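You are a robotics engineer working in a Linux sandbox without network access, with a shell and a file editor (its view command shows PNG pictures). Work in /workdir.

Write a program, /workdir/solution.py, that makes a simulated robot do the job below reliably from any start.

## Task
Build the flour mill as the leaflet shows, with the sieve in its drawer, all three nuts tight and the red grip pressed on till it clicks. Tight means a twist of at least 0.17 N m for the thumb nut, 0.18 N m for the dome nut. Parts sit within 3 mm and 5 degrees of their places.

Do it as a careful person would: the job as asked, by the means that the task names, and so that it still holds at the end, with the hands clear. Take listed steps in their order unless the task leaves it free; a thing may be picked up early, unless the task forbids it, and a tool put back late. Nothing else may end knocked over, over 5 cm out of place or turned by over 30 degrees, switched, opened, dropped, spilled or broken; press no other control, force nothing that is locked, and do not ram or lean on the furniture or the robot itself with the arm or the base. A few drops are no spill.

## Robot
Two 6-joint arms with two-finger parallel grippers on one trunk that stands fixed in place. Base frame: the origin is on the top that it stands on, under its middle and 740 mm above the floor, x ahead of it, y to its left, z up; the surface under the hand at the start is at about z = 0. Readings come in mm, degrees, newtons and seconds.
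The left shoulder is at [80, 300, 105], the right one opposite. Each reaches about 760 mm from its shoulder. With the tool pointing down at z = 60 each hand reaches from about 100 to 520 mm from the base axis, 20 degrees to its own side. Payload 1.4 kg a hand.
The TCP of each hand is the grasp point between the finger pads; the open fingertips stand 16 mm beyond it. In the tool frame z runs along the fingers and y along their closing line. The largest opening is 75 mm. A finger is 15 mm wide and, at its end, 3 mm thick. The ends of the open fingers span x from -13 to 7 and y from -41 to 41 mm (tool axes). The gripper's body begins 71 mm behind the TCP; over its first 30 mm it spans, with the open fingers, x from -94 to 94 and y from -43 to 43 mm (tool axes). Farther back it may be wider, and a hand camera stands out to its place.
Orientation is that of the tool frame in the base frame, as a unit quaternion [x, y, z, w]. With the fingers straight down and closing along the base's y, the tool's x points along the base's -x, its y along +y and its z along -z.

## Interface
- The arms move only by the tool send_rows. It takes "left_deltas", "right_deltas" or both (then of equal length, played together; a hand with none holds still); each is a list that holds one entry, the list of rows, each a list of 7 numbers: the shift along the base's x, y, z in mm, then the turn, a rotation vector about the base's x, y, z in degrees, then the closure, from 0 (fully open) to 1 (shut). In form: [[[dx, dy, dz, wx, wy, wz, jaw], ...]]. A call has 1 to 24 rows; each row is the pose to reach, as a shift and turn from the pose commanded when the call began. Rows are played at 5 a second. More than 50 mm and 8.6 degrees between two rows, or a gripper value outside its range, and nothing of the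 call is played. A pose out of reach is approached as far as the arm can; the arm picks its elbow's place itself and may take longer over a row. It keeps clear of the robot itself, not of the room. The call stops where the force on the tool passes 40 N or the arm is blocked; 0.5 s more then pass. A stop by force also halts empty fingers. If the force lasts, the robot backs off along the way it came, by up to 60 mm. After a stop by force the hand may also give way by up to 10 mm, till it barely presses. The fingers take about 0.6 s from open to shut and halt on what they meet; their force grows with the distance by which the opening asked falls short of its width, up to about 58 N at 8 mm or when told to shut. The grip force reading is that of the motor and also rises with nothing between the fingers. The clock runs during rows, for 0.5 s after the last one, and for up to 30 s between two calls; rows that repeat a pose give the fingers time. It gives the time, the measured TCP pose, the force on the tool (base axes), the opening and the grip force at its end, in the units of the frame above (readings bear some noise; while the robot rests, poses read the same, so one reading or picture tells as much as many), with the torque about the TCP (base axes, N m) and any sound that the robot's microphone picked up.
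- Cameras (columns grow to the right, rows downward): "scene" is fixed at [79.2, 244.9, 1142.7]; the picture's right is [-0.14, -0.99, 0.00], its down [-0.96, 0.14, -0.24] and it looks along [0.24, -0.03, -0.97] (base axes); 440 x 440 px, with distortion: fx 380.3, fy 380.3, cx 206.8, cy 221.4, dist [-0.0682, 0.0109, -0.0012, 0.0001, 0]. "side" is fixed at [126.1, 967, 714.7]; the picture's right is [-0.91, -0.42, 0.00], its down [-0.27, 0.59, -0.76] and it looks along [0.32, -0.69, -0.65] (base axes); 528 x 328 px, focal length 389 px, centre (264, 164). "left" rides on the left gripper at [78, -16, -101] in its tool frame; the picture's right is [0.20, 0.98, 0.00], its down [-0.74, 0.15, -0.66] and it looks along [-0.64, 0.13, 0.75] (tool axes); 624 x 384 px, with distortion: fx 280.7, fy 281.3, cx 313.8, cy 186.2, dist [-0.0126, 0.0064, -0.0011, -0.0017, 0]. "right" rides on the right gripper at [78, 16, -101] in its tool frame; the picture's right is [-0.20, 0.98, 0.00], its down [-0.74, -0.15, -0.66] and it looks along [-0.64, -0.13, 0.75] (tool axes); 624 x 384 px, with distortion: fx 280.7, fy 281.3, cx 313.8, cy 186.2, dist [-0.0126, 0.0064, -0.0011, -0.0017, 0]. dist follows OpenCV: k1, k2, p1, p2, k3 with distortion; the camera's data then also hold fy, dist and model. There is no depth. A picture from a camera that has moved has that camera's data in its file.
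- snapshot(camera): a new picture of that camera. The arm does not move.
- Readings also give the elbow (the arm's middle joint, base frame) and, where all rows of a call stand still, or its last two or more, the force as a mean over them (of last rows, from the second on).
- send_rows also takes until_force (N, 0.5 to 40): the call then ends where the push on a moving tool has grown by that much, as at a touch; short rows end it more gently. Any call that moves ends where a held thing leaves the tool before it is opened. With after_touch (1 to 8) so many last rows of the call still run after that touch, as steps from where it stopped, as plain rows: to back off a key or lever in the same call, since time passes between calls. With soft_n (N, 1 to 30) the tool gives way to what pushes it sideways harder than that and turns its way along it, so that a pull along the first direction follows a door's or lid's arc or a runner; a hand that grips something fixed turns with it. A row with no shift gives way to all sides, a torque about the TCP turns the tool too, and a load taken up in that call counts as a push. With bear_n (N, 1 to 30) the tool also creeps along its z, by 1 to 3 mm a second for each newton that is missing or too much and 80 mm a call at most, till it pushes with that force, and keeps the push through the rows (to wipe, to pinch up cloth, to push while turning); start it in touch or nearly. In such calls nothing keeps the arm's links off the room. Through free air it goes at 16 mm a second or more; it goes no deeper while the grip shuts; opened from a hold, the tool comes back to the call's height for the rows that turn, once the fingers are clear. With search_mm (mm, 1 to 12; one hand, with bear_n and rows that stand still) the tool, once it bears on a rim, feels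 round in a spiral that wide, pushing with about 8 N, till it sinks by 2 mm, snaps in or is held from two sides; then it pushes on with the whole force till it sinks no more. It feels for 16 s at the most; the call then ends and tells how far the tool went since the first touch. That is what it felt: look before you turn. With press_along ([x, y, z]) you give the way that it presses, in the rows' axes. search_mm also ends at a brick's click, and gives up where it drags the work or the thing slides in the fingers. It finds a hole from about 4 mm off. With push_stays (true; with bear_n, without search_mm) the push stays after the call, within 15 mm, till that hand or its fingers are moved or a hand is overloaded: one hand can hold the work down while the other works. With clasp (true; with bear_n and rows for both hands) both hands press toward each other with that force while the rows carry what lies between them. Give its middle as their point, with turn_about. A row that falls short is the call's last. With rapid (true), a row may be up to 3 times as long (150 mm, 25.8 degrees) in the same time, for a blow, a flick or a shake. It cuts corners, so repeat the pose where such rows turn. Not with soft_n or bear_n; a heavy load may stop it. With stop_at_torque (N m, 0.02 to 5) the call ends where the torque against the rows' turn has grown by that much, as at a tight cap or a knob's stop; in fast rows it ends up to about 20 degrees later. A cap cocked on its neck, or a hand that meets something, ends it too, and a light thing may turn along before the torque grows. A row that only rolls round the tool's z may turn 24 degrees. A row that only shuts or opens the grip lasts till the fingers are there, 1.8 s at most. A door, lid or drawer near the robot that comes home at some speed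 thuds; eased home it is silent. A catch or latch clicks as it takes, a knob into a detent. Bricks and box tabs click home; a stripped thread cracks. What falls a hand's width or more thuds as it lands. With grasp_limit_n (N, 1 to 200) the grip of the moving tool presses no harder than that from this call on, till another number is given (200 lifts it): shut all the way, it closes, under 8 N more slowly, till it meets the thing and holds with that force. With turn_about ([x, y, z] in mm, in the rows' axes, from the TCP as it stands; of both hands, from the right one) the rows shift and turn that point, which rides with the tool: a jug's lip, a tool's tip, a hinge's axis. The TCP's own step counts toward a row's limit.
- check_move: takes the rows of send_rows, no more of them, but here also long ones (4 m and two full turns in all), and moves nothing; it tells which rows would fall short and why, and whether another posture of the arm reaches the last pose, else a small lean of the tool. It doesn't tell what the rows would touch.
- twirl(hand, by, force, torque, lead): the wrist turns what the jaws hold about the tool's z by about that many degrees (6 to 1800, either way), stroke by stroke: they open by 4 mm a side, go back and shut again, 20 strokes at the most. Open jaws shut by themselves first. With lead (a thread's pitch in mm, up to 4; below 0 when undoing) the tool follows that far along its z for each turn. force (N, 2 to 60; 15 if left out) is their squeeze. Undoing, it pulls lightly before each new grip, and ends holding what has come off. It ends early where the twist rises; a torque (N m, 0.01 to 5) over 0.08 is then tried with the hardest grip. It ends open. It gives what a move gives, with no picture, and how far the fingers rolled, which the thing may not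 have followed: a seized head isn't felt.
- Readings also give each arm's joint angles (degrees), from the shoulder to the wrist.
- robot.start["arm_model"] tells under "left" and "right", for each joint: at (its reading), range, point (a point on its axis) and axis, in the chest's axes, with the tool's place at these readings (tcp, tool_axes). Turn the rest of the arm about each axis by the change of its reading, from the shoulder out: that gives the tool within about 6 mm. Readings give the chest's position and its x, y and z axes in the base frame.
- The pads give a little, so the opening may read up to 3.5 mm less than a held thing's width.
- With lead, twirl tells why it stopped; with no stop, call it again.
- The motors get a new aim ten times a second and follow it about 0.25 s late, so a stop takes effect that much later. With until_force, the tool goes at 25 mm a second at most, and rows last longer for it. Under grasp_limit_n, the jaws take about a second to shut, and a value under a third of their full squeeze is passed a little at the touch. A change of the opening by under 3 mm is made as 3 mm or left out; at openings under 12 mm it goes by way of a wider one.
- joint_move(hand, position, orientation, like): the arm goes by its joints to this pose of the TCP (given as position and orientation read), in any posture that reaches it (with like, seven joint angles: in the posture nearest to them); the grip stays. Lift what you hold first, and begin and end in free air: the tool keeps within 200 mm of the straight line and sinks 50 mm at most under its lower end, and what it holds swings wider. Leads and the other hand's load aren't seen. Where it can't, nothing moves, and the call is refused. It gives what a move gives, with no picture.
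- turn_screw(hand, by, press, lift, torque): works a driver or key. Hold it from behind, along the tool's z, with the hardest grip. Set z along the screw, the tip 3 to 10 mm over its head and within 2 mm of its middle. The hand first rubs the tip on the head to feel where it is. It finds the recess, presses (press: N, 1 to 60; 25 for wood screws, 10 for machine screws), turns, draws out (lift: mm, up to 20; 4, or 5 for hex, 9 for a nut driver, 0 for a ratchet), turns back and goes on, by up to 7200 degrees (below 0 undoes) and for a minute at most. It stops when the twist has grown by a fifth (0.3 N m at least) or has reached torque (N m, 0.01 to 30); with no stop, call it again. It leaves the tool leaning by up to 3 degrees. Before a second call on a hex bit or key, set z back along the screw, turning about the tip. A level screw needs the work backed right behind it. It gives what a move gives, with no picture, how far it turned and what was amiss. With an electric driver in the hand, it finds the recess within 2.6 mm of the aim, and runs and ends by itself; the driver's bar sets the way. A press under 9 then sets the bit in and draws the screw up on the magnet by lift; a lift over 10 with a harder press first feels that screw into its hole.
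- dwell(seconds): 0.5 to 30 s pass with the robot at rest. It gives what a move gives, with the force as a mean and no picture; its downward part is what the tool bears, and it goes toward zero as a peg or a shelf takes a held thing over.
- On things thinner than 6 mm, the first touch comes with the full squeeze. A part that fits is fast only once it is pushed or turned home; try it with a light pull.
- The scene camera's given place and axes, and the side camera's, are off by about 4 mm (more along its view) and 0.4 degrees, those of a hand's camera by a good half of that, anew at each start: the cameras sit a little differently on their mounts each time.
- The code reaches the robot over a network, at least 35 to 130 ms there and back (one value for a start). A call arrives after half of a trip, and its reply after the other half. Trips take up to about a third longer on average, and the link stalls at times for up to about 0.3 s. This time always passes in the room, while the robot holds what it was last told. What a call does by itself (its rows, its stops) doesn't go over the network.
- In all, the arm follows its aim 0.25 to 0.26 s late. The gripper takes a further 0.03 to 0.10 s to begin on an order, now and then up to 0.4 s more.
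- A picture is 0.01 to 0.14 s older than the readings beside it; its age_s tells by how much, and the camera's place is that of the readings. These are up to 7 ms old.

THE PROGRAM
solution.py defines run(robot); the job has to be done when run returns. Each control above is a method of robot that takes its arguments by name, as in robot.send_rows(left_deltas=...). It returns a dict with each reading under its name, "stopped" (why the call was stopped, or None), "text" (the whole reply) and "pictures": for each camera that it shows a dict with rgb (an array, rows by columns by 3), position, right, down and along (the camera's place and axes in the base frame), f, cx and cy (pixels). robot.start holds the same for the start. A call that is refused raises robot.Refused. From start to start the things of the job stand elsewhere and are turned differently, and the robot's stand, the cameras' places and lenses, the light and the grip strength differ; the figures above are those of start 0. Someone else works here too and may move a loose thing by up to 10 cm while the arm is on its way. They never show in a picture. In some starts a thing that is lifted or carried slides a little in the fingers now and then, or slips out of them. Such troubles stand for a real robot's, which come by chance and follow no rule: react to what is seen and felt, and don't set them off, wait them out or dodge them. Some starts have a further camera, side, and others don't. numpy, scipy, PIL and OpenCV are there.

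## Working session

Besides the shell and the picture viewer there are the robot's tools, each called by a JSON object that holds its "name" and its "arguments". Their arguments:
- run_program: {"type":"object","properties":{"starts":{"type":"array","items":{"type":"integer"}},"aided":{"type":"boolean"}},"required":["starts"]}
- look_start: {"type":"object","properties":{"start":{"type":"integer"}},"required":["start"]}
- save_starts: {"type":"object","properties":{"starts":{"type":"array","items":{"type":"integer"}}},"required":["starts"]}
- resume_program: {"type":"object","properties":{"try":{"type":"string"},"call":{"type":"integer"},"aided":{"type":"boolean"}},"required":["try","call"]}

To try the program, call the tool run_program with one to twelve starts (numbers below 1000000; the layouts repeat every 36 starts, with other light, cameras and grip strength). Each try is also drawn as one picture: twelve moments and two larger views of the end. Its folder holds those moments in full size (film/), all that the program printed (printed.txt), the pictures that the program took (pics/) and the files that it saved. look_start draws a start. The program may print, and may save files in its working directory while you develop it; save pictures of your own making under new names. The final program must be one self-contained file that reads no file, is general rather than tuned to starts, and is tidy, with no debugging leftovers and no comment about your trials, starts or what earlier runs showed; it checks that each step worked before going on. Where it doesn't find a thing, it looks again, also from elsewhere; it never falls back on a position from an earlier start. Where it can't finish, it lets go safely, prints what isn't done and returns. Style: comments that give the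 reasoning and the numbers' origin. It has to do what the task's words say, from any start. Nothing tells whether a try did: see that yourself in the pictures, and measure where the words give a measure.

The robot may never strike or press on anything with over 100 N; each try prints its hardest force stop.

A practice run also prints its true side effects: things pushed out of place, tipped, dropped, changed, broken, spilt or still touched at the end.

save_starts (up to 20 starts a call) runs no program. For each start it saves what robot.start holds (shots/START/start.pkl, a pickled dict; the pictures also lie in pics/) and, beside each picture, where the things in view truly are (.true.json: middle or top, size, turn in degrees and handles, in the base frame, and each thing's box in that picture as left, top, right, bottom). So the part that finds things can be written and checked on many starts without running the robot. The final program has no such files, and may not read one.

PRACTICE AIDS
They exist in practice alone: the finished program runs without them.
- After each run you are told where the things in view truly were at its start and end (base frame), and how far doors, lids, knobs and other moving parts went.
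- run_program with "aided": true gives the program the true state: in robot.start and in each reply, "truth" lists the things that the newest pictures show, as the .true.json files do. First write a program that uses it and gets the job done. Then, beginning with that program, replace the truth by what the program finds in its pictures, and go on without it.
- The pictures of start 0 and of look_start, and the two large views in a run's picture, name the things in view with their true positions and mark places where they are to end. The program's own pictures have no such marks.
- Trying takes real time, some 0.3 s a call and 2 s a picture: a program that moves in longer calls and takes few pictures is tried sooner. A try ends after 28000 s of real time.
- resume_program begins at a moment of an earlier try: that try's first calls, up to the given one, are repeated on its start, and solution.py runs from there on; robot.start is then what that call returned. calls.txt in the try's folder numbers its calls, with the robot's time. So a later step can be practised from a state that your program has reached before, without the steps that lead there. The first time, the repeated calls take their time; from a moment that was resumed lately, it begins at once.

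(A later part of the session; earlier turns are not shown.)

{"name": "run_program", "arguments": {"starts": [109,112,113,115,116,118,119,120,123], "aided": true}}

```text
start 109: the program ran to its end; ended at 1613 s after 1012 calls; force stops 0; side effects: none; picture: runs/056_start109/film.png
truly, at the start (base frame, mm): mill case middle [423.0, 29.0, 85.0], turned -96.0 degrees; flour drawer middle [219.0, 224.0, 24.0], turned -76.0 degrees; flour sieve middle [623.0, 333.0, 10.0], turned 81.0 degrees; mill shaft middle [423.0, -105.0, 72.0], turned -87.0 degrees; grinding cone middle [224.0, -126.0, 13.0], turned 29.0 degrees; grinding ring middle [144.0, 12.0, 14.0], turned 51.0 degrees; mill hopper middle [562.0, -258.0, 23.0], turned 5.0 degrees; pillar middle [311.0, -110.0, 41.0], turned -87.0 degrees; pillar middle [367.0, -107.0, 41.0], turned -87.0 degrees; bridge bar middle [308.0, 365.0, 5.0], turned -5.0 degrees; bearing bush middle [228.0, -70.0, 9.0], turned 104.0 degrees; copper spacer middle [147.0, -194.0, 5.0], turned -98.0 degrees; crank middle [435.0, 317.0, 12.0], turned -86.0 degrees; thumb nut middle [276.0, -13.0, 6.0], turned -99.0 degrees; thumb nut middle [134.0, -98.0, 6.0], turned 139.0 degrees; dome nut middle [485.0, -113.0, 12.0], turned -117.0 degrees
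truly, at the end (base frame, mm): mill case middle [390.0, 76.0, 85.0], turned -169.0 degrees; flour drawer middle [386.0, 96.0, 36.0], turned -169.0 degrees; flour sieve middle [388.0, 85.0, 46.0], turned 11.0 degrees; mill shaft middle [389.0, 75.0, 133.0], turned 102.0 degrees; grinding cone middle [389.0, 75.0, 100.0], turned -113.0 degrees; grinding ring middle [390.0, 76.0, 88.0], turned 76.0 degrees; mill hopper middle [390.0, 77.0, 117.0], turned 49.0 degrees; pillar middle [335.0, 65.0, 110.0], turned -65.0 degrees; pillar middle [445.0, 87.0, 110.0], turned -94.0 degrees; bridge bar middle [390.0, 75.0, 151.0], turned 11.0 degrees; bearing bush middle [389.0, 75.0, 156.0], turned 146.0 degrees; copper spacer middle [389.0, 75.0, 172.0], turned 169.0 degrees; crank middle [348.0, 66.0, 188.0], turned -168.0 degrees; thumb nut middle [335.0, 65.0, 162.0], turned -95.0 degrees; thumb nut middle [445.0, 87.0, 162.0], turned 157.0 degrees; dome nut middle [388.0, 75.0, 200.0], turned 54.0 degrees
Trying again: the left arm was stopped on its way: stopped in row 24 (left hand): the arm was blocked; the commanded pose is now the measured one.
Trying again: the crank is not where it was.
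Trying again: the grip does not go on.

start 112: the program ran to its end; ended at 1536 s after 965 calls; force stops 0; side effects: none; picture: runs/056_start112/film.png
truly, at the start (base frame, mm): mill case middle [429.0, 138.0, 85.0], turned -87.0 degrees; flour drawer middle [223.0, 237.0, 24.0], turned 109.0 degrees; flour sieve middle [370.0, 323.0, 10.0], turned -178.0 degrees; mill shaft middle [484.0, -1.0, 72.0], turned -87.0 degrees; grinding cone middle [244.0, -26.0, 13.0], turned -117.0 degrees; grinding ring middle [337.0, -122.0, 14.0], turned 51.0 degrees; mill hopper middle [461.0, -114.0, 23.0], turned -103.0 degrees; pillar middle [373.0, -7.0, 41.0], turned -87.0 degrees; pillar middle [429.0, -4.0, 41.0], turned -87.0 degrees; bridge bar middle [196.0, 426.0, 5.0], turned -35.0 degrees; bearing bush middle [388.0, -211.0, 9.0], turned -68.0 degrees; copper spacer middle [107.0, -127.0, 5.0], turned -11.0 degrees; crank middle [539.0, 401.0, 12.0], turned 70.0 degrees; thumb nut middle [246.0, 119.0, 6.0], turned -50.0 degrees; thumb nut middle [183.0, -198.0, 6.0], turned 136.0 degrees; dome nut middle [477.0, -212.0, 12.0], turned 77.0 degrees
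truly, at the end (base frame, mm): mill case middle [417.0, 147.0, 85.0], turned -157.0 degrees; flour drawer middle [410.0, 167.0, 36.0], turned -157.0 degrees; flour sieve middle [414.0, 156.0, 46.0], turned -157.0 degrees; mill shaft middle [416.0, 147.0, 133.0], turned -61.0 degrees; grinding cone middle [416.0, 147.0, 100.0], turned -96.0 degrees; grinding ring middle [417.0, 147.0, 88.0], turned 55.0 degrees; mill hopper middle [417.0, 146.0, 117.0], turned -128.0 degrees; pillar middle [365.0, 126.0, 110.0], turned -49.0 degrees; pillar middle [468.0, 168.0, 110.0], turned -97.0 degrees; bridge bar middle [416.0, 147.0, 151.0], turned 23.0 degrees; bearing bush middle [416.0, 146.0, 156.0], turned -22.0 degrees; copper spacer middle [415.0, 146.0, 172.0], turned 95.0 degrees; crank middle [377.0, 130.0, 188.0], turned -157.0 degrees; thumb nut middle [365.0, 125.0, 162.0], turned -47.0 degrees; thumb nut middle [468.0, 169.0, 162.0], turned 160.0 degrees; dome nut middle [414.0, 146.0, 200.0], turned 121.0 degrees
Trying again: the bush is not where it was.

start 113: the program ran to its end; ended at 1390 s after 851 calls; force stops 0; side effects: none; picture: runs/056_start113/film.png
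truly, at the start (base frame, mm): mill case middle [261.0, 333.0, 85.0], turned 103.0 degrees; flour drawer middle [312.0, 517.0, 24.0], turned -179.0 degrees; flour sieve middle [448.0, 363.0, 10.0], turned 5.0 degrees; mill shaft middle [479.0, 200.0, 72.0], turned -85.0 degrees; grinding cone middle [76.0, 139.0, 13.0], turned -93.0 degrees; grinding ring middle [376.0, 92.0, 14.0], turned -102.0 degrees; mill hopper middle [528.0, 42.0, 23.0], turned -148.0 degrees; pillar middle [368.0, 189.0, 41.0], turned -85.0 degrees; pillar middle [423.0, 194.0, 41.0], turned -85.0 degrees; bridge bar middle [133.0, 558.0, 5.0], turned 39.0 degrees; bearing bush middle [137.0, 91.0, 9.0], turned 66.0 degrees; copper spacer middle [299.0, 43.0, 5.0], turned -170.0 degrees; crank middle [516.0, 651.0, 12.0], turned -125.0 degrees; thumb nut middle [226.0, 180.0, 6.0], turned -63.0 degrees; thumb nut middle [423.0, -5.0, 6.0], turned 98.0 degrees; dome nut middle [441.0, 273.0, 12.0], turned -179.0 degrees
truly, at the end (base frame, mm): mill case middle [360.0, 338.0, 85.0], turned -142.0 degrees; flour drawer middle [348.0, 354.0, 36.0], turned -142.0 degrees; flour sieve middle [355.0, 345.0, 46.0], turned 38.0 degrees; mill shaft middle [360.0, 337.0, 133.0], turned -151.0 degrees; grinding cone middle [360.0, 337.0, 100.0], turned -124.0 degrees; grinding ring middle [361.0, 337.0, 88.0], turned -154.0 degrees; mill hopper middle [361.0, 337.0, 117.0], turned -124.0 degrees; pillar middle [316.0, 303.0, 110.0], turned -30.0 degrees; pillar middle [404.0, 372.0, 110.0], turned -62.0 degrees; bridge bar middle [360.0, 337.0, 151.0], turned 38.0 degrees; bearing bush middle [360.0, 337.0, 156.0], turned 144.0 degrees; copper spacer middle [359.0, 337.0, 172.0], turned 164.0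 degrees; crank middle [328.0, 309.0, 188.0], turned -139.0 degrees; thumb nut middle [405.0, 372.0, 162.0], turned -60.0 degrees; thumb nut middle [316.0, 303.0, 162.0], turned 130.0 degrees; dome nut middle [359.0, 336.0, 200.0], turned 54.0 degrees

start 115: the program ran to its end; ended at 1560 s after 948 calls; force stops 0; side effects: none; picture: runs/056_start115/film.png
truly, at the start (base frame, mm): mill case middle [406.0, 38.0, 85.0], turned -97.0 degrees; flour drawer middle [262.0, 231.0, 24.0], turned -100.0 degrees; flour sieve middle [417.0, 266.0, 10.0], turned -93.0 degrees; mill shaft middle [449.0, -111.0, 72.0], turned -95.0 degrees; grinding cone middle [272.0, 19.0, 13.0], turned 114.0 degrees; grinding ring middle [156.0, -209.0, 14.0], turned -112.0 degrees; mill hopper middle [588.0, -270.0, 23.0], turned -3.0 degrees; pillar middle [337.0, -101.0, 41.0], turned -95.0 degrees; pillar middle [393.0, -106.0, 41.0], turned -95.0 degrees; bridge bar middle [407.0, 374.0, 5.0], turned 1.0 degrees; bearing bush middle [154.0, -1.0, 9.0], turned -161.0 degrees; copper spacer middle [210.0, -113.0, 5.0], turned 82.0 degrees; crank middle [601.0, 335.0, 12.0], turned 86.0 degrees; thumb nut middle [388.0, -237.0, 6.0], turned -94.0 degrees; thumb nut middle [271.0, -157.0, 6.0], turned -155.0 degrees; dome nut middle [212.0, 56.0, 12.0], turned -37.0 degrees
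truly, at the end (base frame, mm): mill case middle [398.0, 73.0, 85.0], turned -168.0 degrees; flour drawer middle [395.0, 93.0, 36.0], turned -168.0 degrees; flour sieve middle [397.0, 83.0, 46.0], turned -168.0 degrees; mill shaft middle [397.0, 73.0, 133.0], turned 145.0 degrees; grinding cone middle [397.0, 73.0, 100.0], turned -13.0 degrees; grinding ring middle [398.0, 73.0, 88.0], turned -71.0 degrees; mill hopper middle [398.0, 73.0, 117.0], turned 10.0 degrees; pillar middle [342.0, 61.0, 110.0], turned -65.0 degrees; pillar middle [452.0, 84.0, 110.0], turned -104.0 degrees; bridge bar middle [397.0, 73.0, 151.0], turned 12.0 degrees; bearing bush middle [397.0, 74.0, 156.0], turned -123.0 degrees; copper spacer middle [396.0, 74.0, 172.0], turned 20.0 degrees; crank middle [355.0, 65.0, 188.0], turned -168.0 degrees; thumb nut middle [452.0, 84.0, 162.0], turned -87.0 degrees; thumb nut middle [343.0, 62.0, 162.0], turned -161.0 degrees; dome nut middle [395.0, 73.0, 200.0], turned 164.0 degrees
Trying again: the hopper has shifted too far in the fingers.

start 116: the program ran to its end; ended at 1674 s after 970 calls; force stops 0; side effects: none; picture: runs/056_start116/film.png
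truly, at the start (base frame, mm): mill case middle [423.0, 41.0, 85.0], turned -100.0 degrees; flour drawer middle [207.0, 61.0, 24.0], turned -130.0 degrees; flour sieve middle [396.0, 260.0, 10.0], turned -172.0 degrees; mill shaft middle [456.0, -89.0, 72.0], turned -88.0 degrees; grinding cone middle [134.0, -147.0, 13.0], turned -149.0 degrees; grinding ring middle [364.0, -173.0, 14.0], turned -93.0 degrees; mill hopper middle [518.0, -277.0, 23.0], turned -21.0 degrees; pillar middle [344.0, -94.0, 41.0], turned -88.0 degrees; pillar middle [400.0, -91.0, 41.0], turned -88.0 degrees; bridge bar middle [271.0, 273.0, 5.0], turned 110.0 degrees; bearing bush middle [258.0, -88.0, 9.0], turned 97.0 degrees; copper spacer middle [255.0, -167.0, 5.0], turned -171.0 degrees; crank middle [407.0, 361.0, 12.0], turned -173.0 degrees; thumb nut middle [114.0, -215.0, 6.0], turned -21.0 degrees; thumb nut middle [437.0, -184.0, 6.0], turned -81.0 degrees; dome nut middle [144.0, -85.0, 12.0], turned -137.0 degrees
truly, at the end (base frame, mm): mill case middle [407.0, 55.0, 85.0], turned -80.0 degrees; flour drawer middle [387.0, 52.0, 36.0], turned -80.0 degrees; flour sieve middle [398.0, 54.0, 46.0], turned -80.0 degrees; mill shaft middle [408.0, 54.0, 133.0], turned 64.0 degrees; grinding cone middle [407.0, 55.0, 100.0], turned 95.0 degrees; grinding ring middle [407.0, 55.0, 88.0], turned -82.0 degrees; mill hopper middle [407.0, 56.0, 117.0], turned 17.0 degrees; pillar middle [417.0, 0.0, 110.0], turned -50.0 degrees; pillar middle [399.0, 111.0, 110.0], turned -110.0 degrees; bridge bar middle [408.0, 55.0, 151.0], turned 99.0 degrees; bearing bush middle [408.0, 54.0, 156.0], turned 114.0 degrees; copper spacer middle [408.0, 53.0, 172.0], turned 55.0 degrees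; crank middle [415.0, 13.0, 188.0], turned -81.0 degrees; thumb nut middle [417.0, 0.0, 162.0], turned 43.0 degrees; thumb nut middle [398.0, 110.0, 162.0], turned -74.0 degrees; dome nut middle [408.0, 53.0, 200.0], turned 14.0 degrees
Trying again: the thumb nut seems to lie where neither hand gets at it.
Trying again: the fingers met something over the thumb nut.
Trying again: the fingers met something over the thumb nut.
Trying again: the fingers met something over the thumb nut.
Trying again: the right arm was stopped on its way: right hand out of reach, approached as far as the arm can.
Trying again: the right arm was stopped on its way: right hand out of reach, approached as far as the arm can.
Trying again: the right arm was stopped on its way: right hand out of reach, approached as far as the arm can.
Trying again: the thumb nut is not between the fingers.

start 118: the program ran to its end; ended at 1373 s after 859 calls; force stops 0; side effects: none; picture: runs/056_start118/film.png
truly, at the start (base frame, mm): mill case middle [389.0, 328.0, 85.0], turned -83.0 degrees; flour drawer middle [157.0, 483.0, 24.0], turned 93.0 degrees; flour sieve middle [322.0, 494.0, 10.0], turned -6.0 degrees; mill shaft middle [481.0, 199.0, 72.0], turned -89.0 degrees; grinding cone middle [199.0, 337.0, 13.0], turned -74.0 degrees; grinding ring middle [264.0, 169.0, 14.0], turned 13.0 degrees; mill hopper middle [486.0, 36.0, 23.0], turned 114.0 degrees; pillar middle [369.0, 197.0, 41.0], turned -89.0 degrees; pillar middle [425.0, 198.0, 41.0], turned -89.0 degrees; bridge bar middle [311.0, 641.0, 5.0], turned -15.0 degrees; bearing bush middle [183.0, -9.0, 9.0], turned 77.0 degrees; copper spacer middle [175.0, 134.0, 5.0], turned 7.0 degrees; crank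 middle [551.0, 619.0, 12.0], turned -159.0 degrees; thumb nut middle [296.0, 93.0, 6.0], turned -36.0 degrees; thumb nut middle [62.0, 135.0, 6.0], turned -117.0 degrees; dome nut middle [251.0, 258.0, 12.0], turned 36.0 degrees
truly, at the end (base frame, mm): mill case middle [355.0, 347.0, 85.0], turned -126.0 degrees; flour drawer middle [339.0, 360.0, 36.0], turned -126.0 degrees; flour sieve middle [348.0, 353.0, 46.0], turned 54.0 degrees; mill shaft middle [355.0, 346.0, 133.0], turned 89.0 degrees; grinding cone middle [355.0, 346.0, 100.0], turned 133.0 degrees; grinding ring middle [355.0, 346.0, 88.0], turned 23.0 degrees; mill hopper middle [356.0, 346.0, 117.0], turned 152.0 degrees; pillar middle [322.0, 301.0, 110.0], turned -50.0 degrees; pillar middle [388.0, 392.0, 110.0], turned -81.0 degrees; bridge bar middle [355.0, 346.0, 151.0], turned 54.0 degrees; bearing bush middle [355.0, 346.0, 156.0], turned 160.0 degrees; copper spacer middle [354.0, 345.0, 172.0], turned -150.0 degrees; crank middle [332.0, 310.0, 188.0], turned -123.0 degrees; thumb nut middle [322.0, 301.0, 162.0], turned -20.0 degrees; thumb nut middle [388.0, 392.0, 162.0], turned -71.0 degrees; dome nut middle [354.0, 345.0, 200.0], turned 124.0 degrees

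start 119: the program ran to its end; ended at 1653 s after 1083 calls; force stops 0; side effects: none; picture: runs/056_start119/film.png
truly, at the start (base frame, mm): mill case middle [318.0, 160.0, 85.0], turned -90.0 degrees; flour drawer middle [303.0, 319.0, 24.0], turned -84.0 degrees; flour sieve middle [460.0, 315.0, 10.0], turned -90.0 degrees; mill shaft middle [471.0, -32.0, 72.0], turned -92.0 degrees; grinding cone middle [290.0, -20.0, 13.0], turned -86.0 degrees; grinding ring middle [121.0, 114.0, 14.0], turned -21.0 degrees; mill hopper middle [453.0, -168.0, 23.0], turned 155.0 degrees; pillar middle [359.0, -29.0, 41.0], turned -92.0 degrees; pillar middle [415.0, -30.0, 41.0], turned -92.0 degrees; bridge bar middle [189.0, 418.0, 5.0], turned 0.0 degrees; bearing bush middle [486.0, 74.0, 9.0], turned 7.0 degrees; copper spacer middle [165.0, -147.0, 5.0], turned 138.0 degrees; crank middle [463.0, 434.0, 12.0], turned 57.0 degrees; thumb nut middle [469.0, 211.0, 6.0], turned -124.0 degrees; thumb nut middle [415.0, 49.0, 6.0], turned 73.0 degrees; dome nut middle [275.0, 35.0, 12.0], turned -123.0 degrees
truly, at the end (base frame, mm): mill case middle [356.0, 165.0, 85.0], turned -74.0 degrees; flour drawer middle [337.0, 158.0, 36.0], turned -74.0 degrees; flour sieve middle [348.0, 161.0, 46.0], turned 106.0 degrees; mill shaft middle [358.0, 165.0, 133.0], turned -87.0 degrees; grinding cone middle [357.0, 165.0, 100.0], turned -18.0 degrees; grinding ring middle [356.0, 165.0, 88.0], turned 96.0 degrees; mill hopper middle [357.0, 165.0, 117.0], turned 170.0 degrees; pillar middle [373.0, 111.0, 110.0], turned -59.0 degrees; pillar middle [340.0, 219.0, 110.0], turned -91.0 degrees; bridge bar middle [357.0, 165.0, 151.0], turned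 -74.0 degrees; bearing bush middle [358.0, 165.0, 156.0], turned -59.0 degrees; copper spacer middle [358.0, 165.0, 173.0], turned -160.0 degrees; crank middle [401.0, 168.0, 184.0], turned 4.0 degrees; thumb nut middle [341.0, 219.0, 162.0], turned -74.0 degrees; thumb nut middle [372.0, 111.0, 162.0], turned -11.0 degrees; dome nut middle [359.0, 165.0, 208.0], turned -101.0 degrees
Trying again: the sieve is not where it was.
Trying again: the sieve does not go on.
Trying again: the sieve does not go on.
Trying again: the sieve does not go on.
Trying again: the dome nut is not down.
Trying again: the dome nut does not go on.
Trying again: the dome nut is not down.
Trying again: the fingers missed the crank's pin.
Trying again: out of reach.
Trying again: out of reach.
Trying again: out of reach.
Trying again: out of reach.
Trying again: out of reach.
Trying again: out of reach.
Trying again: out of reach.

start 120: the program ran to its end; ended at 1562 s after 978 calls; force stops 0; side effects: none; picture: runs/056_start120/film.png
truly, at the start (base frame, mm): mill case middle [411.0, 136.0, 85.0], turned -107.0 degrees; flour drawer middle [217.0, 243.0, 24.0], turned 18.0 degrees; flour sieve middle [422.0, 304.0, 10.0], turned -74.0 degrees; mill shaft middle [476.0, -26.0, 72.0], turned -94.0 degrees; grinding cone middle [250.0, -24.0, 13.0], turned -49.0 degrees; grinding ring middle [191.0, 95.0, 14.0], turned -177.0 degrees; mill hopper middle [541.0, -176.0, 23.0], turned -76.0 degrees; pillar middle [365.0, -18.0, 41.0], turned -94.0 degrees; pillar middle [420.0, -22.0, 41.0], turned -94.0 degrees; bridge bar middle [243.0, 412.0, 5.0], turned 5.0 degrees; bearing bush middle [112.0, 78.0, 9.0], turned 176.0 degrees; copper spacer middle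 [188.0, -135.0, 5.0], turned -31.0 degrees; crank middle [469.0, 437.0, 12.0], turned -111.0 degrees; thumb nut middle [290.0, -81.0, 6.0], turned 77.0 degrees; thumb nut middle [352.0, -106.0, 6.0], turned 102.0 degrees; dome nut middle [103.0, -136.0, 12.0], turned -136.0 degrees
truly, at the end (base frame, mm): mill case middle [405.0, 138.0, 85.0], turned -159.0 degrees; flour drawer middle [398.0, 158.0, 36.0], turned -159.0 degrees; flour sieve middle [402.0, 147.0, 46.0], turned 21.0 degrees; mill shaft middle [404.0, 138.0, 133.0], turned 49.0 degrees; grinding cone middle [404.0, 138.0, 100.0], turned 57.0 degrees; grinding ring middle [405.0, 139.0, 88.0], turned -172.0 degrees; mill hopper middle [405.0, 139.0, 117.0], turned -12.0 degrees; pillar middle [352.0, 118.0, 110.0], turned -75.0 degrees; pillar middle [457.0, 158.0, 110.0], turned -100.0 degrees; bridge bar middle [404.0, 138.0, 151.0], turned 21.0 degrees; bearing bush middle [404.0, 138.0, 156.0], turned -175.0 degrees; copper spacer middle [403.0, 137.0, 172.0], turned 161.0 degrees; crank middle [365.0, 121.0, 188.0], turned -157.0 degrees; thumb nut middle [457.0, 158.0, 162.0], turned 80.0 degrees; thumb nut middle [352.0, 118.0, 162.0], turned 102.0 degrees; dome nut middle [403.0, 137.0, 200.0], turned 5.0 degrees
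Trying again: the sieve does not go on.
Trying again: the sieve does not go on.
Trying again: the grip is not where it was.

start 123: the program ran to its end; ended at 1509 s after 899 calls; force stops 0; side effects: none; picture: runs/056_start123/film.png
truly, at the start (base frame, mm): mill case middle [338.0, 54.0, 85.0], turned 64.0 degrees; flour drawer middle [260.0, 240.0, 24.0], turned -88.0 degrees; flour sieve middle [460.0, 215.0, 10.0], turned -90.0 degrees; mill shaft middle [475.0, -136.0, 72.0], turned -100.0 degrees; grinding cone middle [164.0, -26.0, 13.0], turned 163.0 degrees; grinding ring middle [243.0, -136.0, 14.0], turned 80.0 degrees; mill hopper middle [477.0, -278.0, 23.0], turned -16.0 degrees; pillar middle [364.0, -117.0, 41.0], turned -100.0 degrees; pillar middle [420.0, -126.0, 41.0], turned -100.0 degrees; bridge bar middle [313.0, 349.0, 5.0], turned -14.0 degrees; bearing bush middle [180.0, 79.0, 9.0], turned -1.0 degrees; copper spacer middle [158.0, 132.0, 5.0], turned 164.0 degrees; crank middle [473.0, 295.0, 12.0], turned -7.0 degrees; thumb nut middle [165.0, -185.0, 6.0], turned -167.0 degrees; thumb nut middle [141.0, -281.0, 6.0], turned 106.0 degrees; dome nut middle [572.0, -290.0, 12.0], turned 84.0 degrees
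truly, at the end (base frame, mm): mill case middle [335.0, 48.0, 85.0], turned 170.0 degrees; flour drawer middle [340.0, 68.0, 36.0], turned 170.0 degrees; flour sieve middle [337.0, 57.0, 46.0], turned 170.0 degrees; mill shaft middle [334.0, 48.0, 133.0], turned 100.0 degrees; grinding cone middle [335.0, 49.0, 100.0], turned -23.0 degrees; grinding ring middle [335.0, 48.0, 88.0], turned 39.0 degrees; mill hopper middle [336.0, 48.0, 117.0], turned 34.0 degrees; pillar middle [280.0, 58.0, 110.0], turned -82.0 degrees; pillar middle [391.0, 38.0, 110.0], turned -123.0 degrees; bridge bar middle [335.0, 49.0, 151.0], turned -10.0 degrees; bearing bush middle [334.0, 48.0, 156.0], turned 5.0 degrees; copper spacer middle [333.0, 48.0, 173.0], turned 103.0 degrees; crank middle [291.0, 56.0, 186.0], turned 170.0 degrees; thumb nut middle [280.0, 58.0, 162.0], turned -137.0 degrees; thumb nut middle [390.0, 39.0, 162.0], turned 89.0 degrees; dome nut middle [333.0, 48.0, 201.0], turned -88.0 degrees
Trying again: the sieve has slipped out of the fingers.
Trying again: the crank is not clamped level.
```

```bash
cd /workdir; for s in 109 112 113 115 116 118 119 120 123; do echo "## $s"; grep -E "TROUBLE|^    in|GAVE|CRASH|BUILT|leant" runs/056_start$s/log.txt | cut -c1-260; done
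```

```text
## 109
  * TROUBLE the left arm was stopped on its way: stopped in row 24 (left hand): the arm was blocked; the commanded pose is now the measured one
    in fit_sieve fit_part bring fetch pick take_hold reach_for travel go | truth: 
  * TROUBLE the crank is not where it was
    in fit_grip bring lower | truth: crank rel(2,1,176) y15 t1
  * TROUBLE the grip does not go on
    in fit_grip bring lower | truth: 
BUILT
## 112
  * TROUBLE the bush is not where it was
    in fit_part bring fetch pick take_hold reach_for | truth: bush at [339.0, -168.0, 9.0] y-65.0 t0
BUILT
## 113
BUILT
## 115
  * TROUBLE the hopper has shifted too far in the fingers
    in fit_part bring | truth: 
BUILT
## 116
  * TROUBLE the thumb nut seems to lie where neither hand gets at it
    in fit_part bring fetch relay | truth: thumb nut at [114.0, -215.0, 6.0] y-21.0 t0; thumb nut at [437.0, -184.0, 6.0] y-81.0 t0
  * TROUBLE the fingers met something over the thumb nut
    in fit_part bring fetch relay pick take_hold reach_for | truth: 
  * TROUBLE the fingers met something over the thumb nut
    in fit_part bring fetch relay pick take_hold reach_for | truth: 
  * TROUBLE the fingers met something over the thumb nut
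    in fit_part bring fetch relay pick take_hold reach_for | truth: 
  * TROUBLE the right arm was stopped on its way: right hand out of reach, approached as far as the arm can
    in fit_part bring fetch relay pick take_hold reach_for travel go | truth: 
  * TROUBLE the right arm was stopped on its way: right hand out of reach, approached as far as the arm can
    in fit_part bring fetch relay pick take_hold reach_for travel go | truth: 
  * TROUBLE the right arm was stopped on its way: right hand out of reach, approached as far as the arm can
    in fit_part bring fetch relay pick take_hold reach_for travel go | truth: 
  * TROUBLE the thumb nut is not between the fingers
    in fit_part bring fetch pick take_hold shut_on | truth: thumb nut rel(56,1,156) y124 t0; thumb nut at [443.0, -178.0, 6.0] y-79.0 t0
BUILT
## 118
BUILT
## 119
  * TROUBLE the sieve is not where it was
    in fit_sieve fit_part bring fetch pick take_hold reach_for | truth: sieve at [459.0, 285.0, 10.0] y-89.0 t0
  * TROUBLE the sieve does not go on
    in fit_sieve fit_part bring lower | truth: 
  * TROUBLE the sieve does not go on
    in fit_sieve fit_part bring lower | truth: 
  * TROUBLE the sieve does not go on
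    in fit_sieve fit_part bring lower | truth: 
  * TROUBLE the dome nut is not down
    in fit_part | truth: 
  * TROUBLE the dome nut does not go on
    in fit_part bring lower | truth: 
  * TROUBLE the dome nut is not down
    in fit_part | truth: 
  * TROUBLE the fingers missed the crank's pin
    in tighten_dome_nut | truth: 
  * TROUBLE out of reach
    in tighten_dome_nut reach_for move reachable | truth: 
  * TROUBLE out of reach
    in tighten_dome_nut reach_for move reachable | truth: 
  * TROUBLE out of reach
    in tighten_dome_nut reach_for travel reachable | truth: 
  * TROUBLE out of reach
    in tighten_dome_nut reach_for travel reachable | truth: 
  * TROUBLE out of reach
    in tighten_dome_nut reach_for travel reachable | truth: 
  * TROUBLE out of reach
    in tighten_dome_nut reach_for travel reachable | truth: 
  * TROUBLE out of reach
    in tighten_dome_nut reach_for travel reachable | truth: 
GAVE UP out of reach in insist tighten_dome_nut reach_for travel reachable
## 120
35 t=97.3 r2.7 l 24 d [-228.6 -100.9   38.6   -2.3    1.3  -88.3] j1.00  got [-219.7 -109.2   45.6] [ -3.3  -2.4 -87.6] z 95.7 w 2.0 58.8 F [ 2.1 -1.8  0.9] M [-0.09, -0.03, 0.07] ['the left upper arm leant on something, up to 5 N'] 
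  * TROUBLE the sieve does not go on
    in fit_sieve fit_part bring lower | truth: 
  * TROUBLE the sieve does not go on
    in fit_sieve fit_part bring lower | truth: 
  * TROUBLE the grip is not where it was
    in fit_grip bring fetch pick take_hold reach_for | truth: 
BUILT
## 123
  * TROUBLE the sieve has slipped out of the fingers
    in fit_sieve fit_part bring fetch pick withdraw move glide send | truth: sieve at [458.0, 218.0, 10.0] y-89.0 t0
  * TROUBLE the crank is not clamped level
    in tighten_dome_nut | truth: 
BUILT
```

```bash
cd /workdir; python3 dev/short.py runs/056_start119/log.txt | awk '/=== 18 /,0' | cut -c1-200 | head -150
```

```text
=== 18 tightening the dome nut
1035 l19 d -202,403,-10 r36/36 got -199,403,-9.2 z238 w32.3 F1,0,-1  
 * steady 75 -136
1036 r1 d 0,0,0 got -0.1,-0.1,0 z237 w24.4 F0,0,0  
1037 r24 d 321,624,15 r88/88 got 321,625,15 z252 w24.4 F5,2,2  
1038 r7 d -52,68,4.1 r12/11 got -51,66,3.1 z256 w24.4 F-2,-1,0  
1039 L crank BAD n99 e.32 f.60 s25 d12.2 | dome nut n63 e.70 s3 d3.9
1040 r2 d -2.4,0.5,-12 got -0.6,1.2,-9.9 z246 w24.4 F0,0,0  
1041 L crank WIDE n201 e.52 f.41 s5 d4.5 | dome nut n104 e.63 s2 d1.1
1042 r4 d 4,15,-22 r10/10 got 0.9,14,-22 z224 w24.4 F0,-1,0 until_force:14 
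1043 L crank BAD n292 e.36 f.45 s19 d3.8 | spacer BAD n53 e.35 f.60 s2 d1.2
1044 r3 d 0.2,0.1,-12 got 1.7,2,-11 z213 w24.4 F0,-2,0 until_force:14 
1045 L crank BAD n253 e.41 f.42 s50 d4.0 | thumb nut n58 e.63 f.84 s2 d0.4
1046 r2 d -2.6,-0.6,-10 got -2.3,-1.1,-19 z194 w24.4 F1,2,0  
1047 r1 d 0,0,0 got -0.1,-0.2,1.6 z196 w0.0c F-2,-1,-1  
 * TROUBLE the fingers missed the crank's pin
 in tighten_dome_nut | truth:
1048 r2 d 1.3,-0.5,-4.5 got 1.5,-0.4,-1.7 z194 w0.0c F1,1,1  
1049 r1 d 0,0,0 got -0.2,0.2,-0.9 z193 w11.9 F2,1,0  
1050 r4 d 1.1,-0.6,42 got 1.1,-0.9,44 z237 w11.9 F-3,-2,-2  
 * steady 75 -119
1051 r1 d 0,0,0 got 0.1,-0.1,0.8 z238 w24.1 F-3,-2,-2  
1052 r5 d -0.1,1.2,24 got -1.8,0.3,27 z265 w24.1 F-2,-2,-2  
1053 L crank WIDE n47 e.57 s7 d1.8 | dome nut n45 e.64 s2 d1.2
1054 r6 d 1.9,24,-42 r15/15 got 4,24,-47 z218 w24.1 F-9,-5,-2 until_force:14 
1055 L crank WIDE n327 e.52 f.43 s14 d6.8 | spacer BAD n99 e.41 f.43 s39 d6.5
 * TROUBLE out of reach
 in tighten_dome_nut reach_for move reachable | truth:
1056 r2 d 2.5,-1.5,-1.8 got 2.4,1.1,-1.8 z216 w24.1 F4,2,1  
1057 r1 d 0,0,0 got -0.7,-0.4,-4.4 z212 w36.0 F6,3,2  
1058 r2 d 1,0.3,7.2 got -0.3,-0.8,12 z224 w36.0 F-7,-4,-2  
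 * steady 75 -108
1059 r1 d 0,0,0 got 0.1,0.3,1.1 z226 w24.1 F-4,-2,-2  
1060 r8 d -1.1,7.9,32 r10/10 got 0.7,6.5,28 z254 w24.1 F5,2,3  
1061 L crank WIDE n178 e.62 f.34 s3 d2.0 | dome nut n96 e.37 s8 d3.3
 * TROUBLE out of reach
 in tighten_dome_nut reach_for move reachable | truth:
1062 r2 d 2.5,-1.6,-4.6 got 1.6,-0.5,-0.5 z253 w24.1 F7,5,2  
1063 r1 d 0,0,0 got -0.5,0.5,-0.1 z253 w36.0 F0,0,0  
1064 r2 d 1.4,-5.6,13 r0/2 got -2.2,-5.8,26 z279 w36.0 F-5,-3,-2  
 * steady 75 -105
1065 r1 d 0,0,0 r0/3 got 4.9,3.6,-27 z252 w24.1 F2,2,0  
 * TROUBLE out of reach
 in tighten_dome_nut reach_for travel reachable | truth:
1066 r4 d 1.5,3.1,-14 r2/0 got 0,-0.5,0.3 z252 w24.1 F-4,-3,-2  
1067 r1 d 0,0,0 got 0.2,0.1,3.7 z256 w36.0 F-4,-3,-2  
 * steady 75 -105
1068 r1 d 0,0,0 got 1,0.6,-8.6 z247 w24.1 F3,3,1  
 * TROUBLE out of reach
 in tighten_dome_nut reach_for travel reachable | truth:
1069 r2 d 1.2,0.2,-4.6 got 2,0.7,-8.2 z239 w24.1 F6,5,1  
1070 r1 d 0,0,0 got -0.7,-0.4,4.4 z244 w36.0 F-2,-1,-1  
1071 r3 d 4.2,-13,9.4 got 2.8,-14,13 z256 w36.0 F-5,-2,-2  
 * steady 75 -105
1072 r1 d 0,0,0 got 0.3,-0.3,3.1 z259 w24.1 F-4,-2,-2  
 * TROUBLE out of reach
 in tighten_dome_nut reach_for travel reachable | truth:
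1073 r2 d 0.2,-1.1,2.7 got 0.6,0.2,-3.2 z256 w24.1 F2,2,0  
1074 r1 d 0,0,0 got 0.5,0.8,-0.3 z256 w36.0 F1,1,0  
 * steady 75 -105
1075 r1 d 0,0,0 got -0.9,-1.3,4.4 z260 w24.1 F-3,-2,-2  
 * TROUBLE out of reach
 in tighten_dome_nut reach_for travel reachable | truth:
1076 r2 d 0.2,-0.3,0.9 got 2.5,2,-11 z250 w24.1 F7,4,2  
1077 r1 d 0,0,0 got -0.5,-0.5,-0.2 z249 w36.0 F0,0,-1  
1078 r2 d 4.8,-12,2.2 r1/2 got 1,-14,26 z275 w36.0 F-6,-4,-2  
 * steady 75 -105
1079 r1 d 0,0,0 r0/3 got 3.9,2.8,-24 z251 w24.1 F3,2,1  
 * TROUBLE out of reach
 in tighten_dome_nut reach_for travel reachable | truth:
1080 r3 d 2.1,1.6,-12 got 1,0.8,-5.1 z246 w24.1 F1,2,2  
1081 r1 d 0,0,0 got -1.7,-0.8,1.8 z248 w36.0 F2,2,0  
 * steady 75 -105
1082 r1 d 0,0,0 got 1.4,0.9,-1 z247 w24.1 F3,2,1  
GAVE UP out of reach in insist tighten_dome_nut reach_for travel reachable
END drawer rel(1,-0,12) y-0 t0; sieve rel(2,-9,36) y180 t0; shaft rel(1,2,65) y-13 t1; cone rel(0,1,87) y56 t1; ring rel(0,0,74) y170 t0; hopper rel(0,1,94) y-116 t0; pillar rel(57,1,74) y15 t0; pilla
```

```bash
cd /workdir; python3 dev/short.py runs/056_start119/log.txt | awk '/=== 16 /,/=== 18 /' | cut -c1-170 | grep -vE "^[0-9]+ [lr]1 d 0,0,0" | head -130; tail -1 runs/056_start119/log.txt
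```

```text
=== 16 the crank
 * crank turns [[2.3 2.5 2.7 2.9 2.9 3.4 4.7 6 6.9 7.2]
 [40 50 60 70 320 310 80 300 290 30]]
 * way crank 6.0 left 35 [(5.6)]
878 l20 d 79,228,-150 r60/60 got 81,229,-150 z76 w39.6 F1,0,0  
879 L crank n312 e.74 f.68 s1 d1.4
880 l5 d 0.6,0.2,-38 got 1.5,0.1,-34 z42 w39.6 F0,1,0 until_force:14 
881 L crank n315 e.73 f.56 s1 d1.3
882 l3 d 0.3,-0.2,-19 got 0,0.3,-19 z23 w39.6 F0,0,0 until_force:14 
883 L crank n300 e.70 f.47 s1 d1.0
884 l2 d -1.1,-1.5,-6.2 got -1.8,-1.3,-6.8 z16 w39.6 F0,0,0  
886 L crank n138 e.80 f.29 s5 d0.9
887 l4 d 6.2,3.7,39 r2/1 got 1.3,1.5,28 z44 w22.8c F0,1,-1  
888 L crank n139 e.81 f.45 s1 d0.5
889 l24 d -83,-231,186 r72/72 got -81,-228,190 z234 w22.8c F-4,1,-6  
890 l2 d 0.1,-0.1,-0.4 got -0.3,-0.5,0.1 z234 w22.8c F0,1,0  
891 L bridge n136 e.75 f.77 s1 d0.8 | crank n136 e.81 f.35 s1 d0.3 | rack n66 e.57 f.44 s0 d0.5 | shaft n42 e.61 s0 d0.3
892 l2 d -1.7,-1.4,-8.2 r1/2 got -2.4,-2.2,-9.2 z225 w22.8c F1,0,1  
893 l2 d 1.1,0.8,-4.4 got 1.8,0,-4.6 z221 w22.8c F0,0,-1  
894 L case n39 e.72 s3 d1.0 | bridge n176 e.66 f.71 s3 d0.8 | crank n136 e.75 f.37 s0 d0.4 | hopper n96 e.83 f.43 s1 d0.3 | shaft n33 e.69 s1 d0.1
895 l2 d -0.6,1.8,-1.8 got -0.8,2.1,-2.2 z218 w22.8c F3,-2,3  
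896 l2 d 0.5,-0.5,0.1 got -0.3,0,0.1 z218 w22.8c F0,0,-2  
897 l2 d 0.8,-0.5,-0 got 0.3,-0.1,0.1 z219 w22.8c F-1,0,-1  
898 l2 d 0.3,-0.3,-0.1 got 0,0,0 z219 w22.8c F-1,0,-1  
899 l2 d 0.3,-0.3,-0.1 got -0.1,-0.4,0 z219 w22.8c F0,1,-2  
 * aligned [-0.5 -0.1 2.6 -0.3 0 0.1]
900 l10 d 0,0,-14 got 1.2,-0.1,-14 z205 w22.8c F1,0,0  
 * sank to [0.6 0.3 -11 -0.3 0.2 0.1]
901 l3 d -0.8,-0.2,-11 got 0.5,-0.7,-10 z195 w22.8c F1,0,0  
902 l3 d 0,0,-4.6 got 0.8,-0.6,-1.5 z193 w22.8c F1,0,1  
903 L case n41 e.63 f.55 s3 d1.3 | bridge n283 e.65 f.72 s5 d0.9 | crank n90 e.79 f.31 s1 d0.5 | hopper n185 e.70 f.33 s1 d0.8
 * end [3.1 0 0.3 0.4 -0.9 0.3]
904 l2 d -1.1,0.7,-0.8 got 0.1,0.5,0 z193 w22.8c F1,0,2  
906 l2 d 0.9,-0.2,10 got 0.3,0.6,9.6 z203 w30.7 F0,0,1  
907 L case n36 e.69 s1 d0.2 | bridge n231 e.64 f.66 s1 d0.5 | crank n210 e.61 f.50 s5 d3.3 | hopper n117 e.75 f.31 s1 d0.4
908 l3 d 1,0.5,24 got 1,0.4,25 z228 w30.7 F2,0,0  
 * seated True [2.2 -0.6 1.5 -0.6 8.7 -0]
--- done the crank t=1436 cpu 9 | case at [356.0, 165.0, 85.0] y-74.0 t0; crank rel(2,3,163) y60 t9
== checkpoint 17 call 908 real 1166s 358 MB
=== 17 the dome nut
 * way dome nut 0.6 left 35 [(0.4)]
910 l16 d -86,-129,-149 r8/8 got -86,-129,-148 z79 w40.9 F1,0,0  
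911 L rack n222 e.61 f.34 s6 d2.4 | pillar n96 e.85 f.50 s2 d1.1 | dome nut n107 e.50 s4 d0.8
912 l5 d 0.4,0.2,-38 got 1.2,0.5,-36 z43 w40.9 F-1,0,2 until_force:14 
913 L rack n137 e.60 f.22 s5 d1.3 | dome nut n121 e.53 s4 d0.8
914 l3 d -0.2,-0.3,-19 got -0.5,-0.6,-20 z24 w40.9 F0,0,0 until_force:14 
915 L rack n123 e.58 f.36 s2 d0.5 | dome nut n121 e.61 s11 d1.0
916 l2 d -0.5,-0.6,-4.2 got 0.3,-0.3,-4.3 z19 w40.9 F0,1,1  
918 L dome nut n96 e.64 s2 d0.5
919 l4 d 1.6,0.1,31 got -1,2.7,27 z46 w24.8c F1,-2,0  
920 L dome nut n99 e.57 s1 d1.1
921 l21 d 81,131,184 r16/16 got 81,128,186 z232 w24.8c F1,0,0  
922 L case n36 e.73 s0 d0.3 | bridge n151 e.61 f.70 s1 d0.8 | crank n171 e.69 f.63 s3 d0.6 | shaft n28 e.66 s4 d0.4 | dome nut n98 e.50 s1 d0.5
923 l2 d 3.8,-1,-4.6 got 3.2,-0.8,-4.6 z227 w24.8c F0,-1,0  
924 l2 d 1.1,-0.3,-5.3 got 0.9,0.5,-5.7 z221 w24.8c F1,-1,0  
925 L case n36 e.74 s0 d0.4 | bridge n176 e.68 f.70 s1 d0.9 | crank n132 e.68 f.67 s1 d0.5 | dome nut n97 e.50 s0 d0.7
926 l2 d -0.1,-0.5,-1.9 got 0.1,-0.7,-1.7 z220 w24.8c F1,0,0  
 * aligned [0.1 -0.1 3 -0.2 0 0.5]
927 l9 d 0,0,-10 got -0.3,-0.5,-5.9 z214 w24.4c F0,0,4  
 * sank to [0.2 -0.6 -2.9 -0.4 -0.5 0.4]
928 l3 d 0,0,-4.1 got 0.1,-0.2,-0.3 z213 w24.8c F0,0,4  
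929 L case n35 e.69 s1 d0.5 | bridge n198 e.66 f.67 s2 d1.0 | crank n97 e.63 f.67 s1 d0.9 | dome nut n97 e.44 s0 d0.1
 * end [0.9 -0.3 1.2 -0.5 -1 0.4]
930 l3 d -2.1,0.4,6.8 got -0.7,-0.2,0.5 z214 w24.8c F0,1,-2  
932 l2 d -1.1,-0.2,11 got -1.1,0.7,11 z225 w32.7 F2,0,3  
933 L case n36 e.70 s2 d0.8 | bridge n167 e.67 f.70 s1 d0.5 | crank n71 e.72 f.59 s2 d0.4 | dome nut WIDE n119 e.58 s6 d3.4
934 l3 d -0.8,0.8,26 got -0.6,0.1,25 z250 w32.7 F-1,2,-3  
 * seated True [0.5 1 1.2 -0.2 4.4 -0]
 * TROUBLE the dome nut is not down
 in fit_part | truth:
935 l2 d -0.9,-0.1,0.7 got 0,0.2,0 z250 w32.7 F1,0,0  
937 l4 d -0.4,0.1,45 got 1.1,1,45 z295 w44.6 F-1,0,-1  
939 l5 d 2.2,0.9,-20 r6/6 got 1.5,0.9,-17 z278 w40.6 F0,-1,0  
940 L crank n140 e.66 f.65 s9 d1.6 | dome nut WIDE n105 e.63 s8 d1.7
941 l5 d -1.2,0.4,-37 r6/5 got -0.7,0.5,-40 z238 w40.6 F1,0,1 until_force:14 
942 L bridge n122 e.65 f.74 s4 d1.5 | dome nut n121 e.55 s2 d0.4
943 l3 d -1.2,-1,-19 got -1.3,-0.7,-19 z218 w40.6 F1,0,1 until_force:14 
944 L bridge n184 e.70 f.68 s3 d1.3 | dome nut n122 e.43 s1 d0.9
945 l2 d -0.3,-1.1,-3.1 got -0.5,-0.9,-1.8 z217 w40.6 F1,-1,2  
946 l2 d 0.4,-0.5,-1.5 got 0.3,-1.1,-1.2 z216 w40.6 F1,0,0  
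948 L dome nut n96 e.46 s1 d0.9
949 L case n35 e.66 s0 d0.3 | bridge n197 e.65 f.68 s1 d0.9 | crank n84 e.77 f.58 s5 d1.1 | dome nut n98 e.46 s0 d0.7
950 l2 d -0.8,0.3,4.2 got -0.2,0.1,0.1 z215 w24.4c F0,-1,-3  
951 l2 d -0.4,-0.2,3.7 got 0,0,0.2 z216 w24.4c F0,0,-4  
 * aligned [0.2 0.3 -1 0.7 0.6 0.1]
952 l8 d 0,0,-10 got -1.3,0.7,-0.2 z215 w24.4c F1,0,4  
 * sank to [-1.1 0.2 -1.2 0.8 -0.3 0.2]
953 l5 d 0,0,7.5 got 0.5,-0.6,0.4 z216 w24.4c F2,0,0  
954 l24 d -7.4,3.3,-11 r3/1 got -0.8,0.6,-0.5 z215 w24.4c F2,-2,4  
955 l6 d 7.4,-3.3,3.5 r3/1 got -0.7,0.9,-0.2 z215 w24.4c F1,-1,1  
 * felt [-2.2 0.4 -1.6 1 -0.5 0.3]
956 l3 d 1,1,11 r1/2 got 2.8,0.1,0.4 z215 w24.4c F1,-1,-4  
957 L case n36 e.70 s4 d1.2 | bridge n203 e.67 f.71 s1 d1.0 | crank n83 e.82 f.67 s0 d1.0 | dome nut n98 e.47 s1 d0.8
958 l2 d 0.2,-0.2,4 r1/2 got -1.5,-0.8,8.4 z224 w24.4c F-1,-1,-2  
959 l2 d 2,0.4,-4.5 got 1.4,0.5,-3 z221 w24.4c F1,-1,0  
960 l2 d 0.6,-0.1,-1.5 got 0.8,0,-2.4 z218 w24.4c F1,-1,-1  
 * aligned [1.1 0.4 1.6 -0.1 -0.5 0.3]
961 l9 d 0,0,-10 got -0.4,1,-3.7 z215 w24.4c F0,0,2  
 * sank to [0.5 1.2 -2 -0 -1.3 0.3]
962 l5 d 0,0,7.5 got 0.5,0,0.4 z215 w24.4c F0,0,0  
963 l24 d -0.5,3.4,-12 r3/1 got 0.4,0,-0.7 z214 w24.4c F-2,-1,0  
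964 l7 d -7,0.1,0.1 got -1.8,-0.2,0.3 z215 w24.4c F1,-1,4  
965 l6 d 7.5,-3.4,3.8 r3/1 got 1.1,0.2,-0.2 z214 w24.4c F-1,0,3  
 * felt [0.7 1.3 -2.2 -0.3 -1.4 0.2]
966 l4 d -2.5,1,13 r1/2 got -0.4,-0.8,1.1 z216 w24.4c F0,1,-3  
967 L case n36 e.67 s1 d0.4 | bridge n204 e.66 f.72 s1 d0.7 | crank n83 e.80 f.67 s1 d1.1 | dome nut n97 e.51 s0 d0.4
968 l2 d -1.8,0.1,4.4 got -2.5,1.2,6 z222 w24.4c F1,0,-1  
969 l2 d 0.9,-1.1,-2.2 got 0.5,-0.2,1.7 z223 w24.4c F1,0,0  
970 l2 d 0.3,-1,-3.9 got 0.3,-0.4,-3.8 z220 w24.4c F0,0,0  
 * aligned [-1.3 0.3 2.6 0.2 -0 0.4]
971 l9 d 0,0,-10 got -0.4,-1,-4.8 z215 w24.4c F0,0,3  
 * sank to [-0.9 -0.7 -2.1 0.3 -0.9 0.2]
972 l6 d 0,0,7.5 got 1.3,-0.7,0.7 z215 w24.4c F2,0,0  
973 l24 d -0.5,3.4,-11 r3/0 got 1.3,1,-0.5 z215 w24.4c F-1,0,1  
974 l14 d -7,0.1,0.1 got -2.6,-1,0 z215 w24.4c F-2,0,0  
975 l6 d 7.5,-3.4,3.7 r3/1 got 0.1,1.3,-0.2 z215 w24.4c F0,0,2  
 * felt [-1.1 -0.2 -2.1 0.1 -1.1 0.5]
976 l4 d -0.8,2.3,14 got -0.5,0.2,4.4 z219 w24.4c F2,-1,1  
977 l3 d 1.4,-0.4,8.3 got 0.7,0.8,11 z230 w24.4c F-1,0,-1  
 * TROUBLE the dome nut does not go on
 in fit_part bring lower | truth:
 * spot dome nut left [389.9 320] 0 0.1 lean 0
978 l19 d 35,151,-187 r29/28 got 35,152,-183 z47 w24.4c F0,0,0  
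979 L dome nut WIDE n84 e.52 s3 d6.3
980 l5 d -4.2,-0.3,-24 r4/4 got -4.2,-2,-26 z21 w24.4c F1,0,0  
981 l3 d 1.3,-0.7,-2.9 got 1.4,0.3,-1 z20 w24.4c F0,0,0  
982 l3 d 0,0,-5 got 3.2,-0.5,-1.8 z18 w24.4c F0,0,2  
983 l2 d 2,1.3,4.1 got 0,0.3,0.2 z18 w24.4c F0,1,0  
985 l5 d 0.2,0.3,45 got -0.2,1.6,44 z62 w38.3 F0,0,0  
986 L dome nut n115 e.46 s1 d2.1
END drawer rel(1,-0,12) y-0 t0; sieve rel(2,-9,36) y180 t0; shaft rel(1,2,65) y-13 t1; cone rel(0,1,87) y56 t1; ring rel(0,0,74) y170 t0; hopper rel(0,1,94) y-116 t0; pillar rel(57,1,74) y15 t0; pillar rel(-56,-0,74) y-17 t0; bridge rel(0,1,146) y-0 t0; bush rel(1,2,147) y15 t1; spacer rel(1,2,167) y-86 t7; crank rel(1,3,163) y78 t9; thumb nut rel(-56,0,156) y-0 t0; thumb nut rel(56,0,156) y63 t0; dome nut rel(1,3,196) y-27 t1 t=1653 cpu 209 real 1333
```

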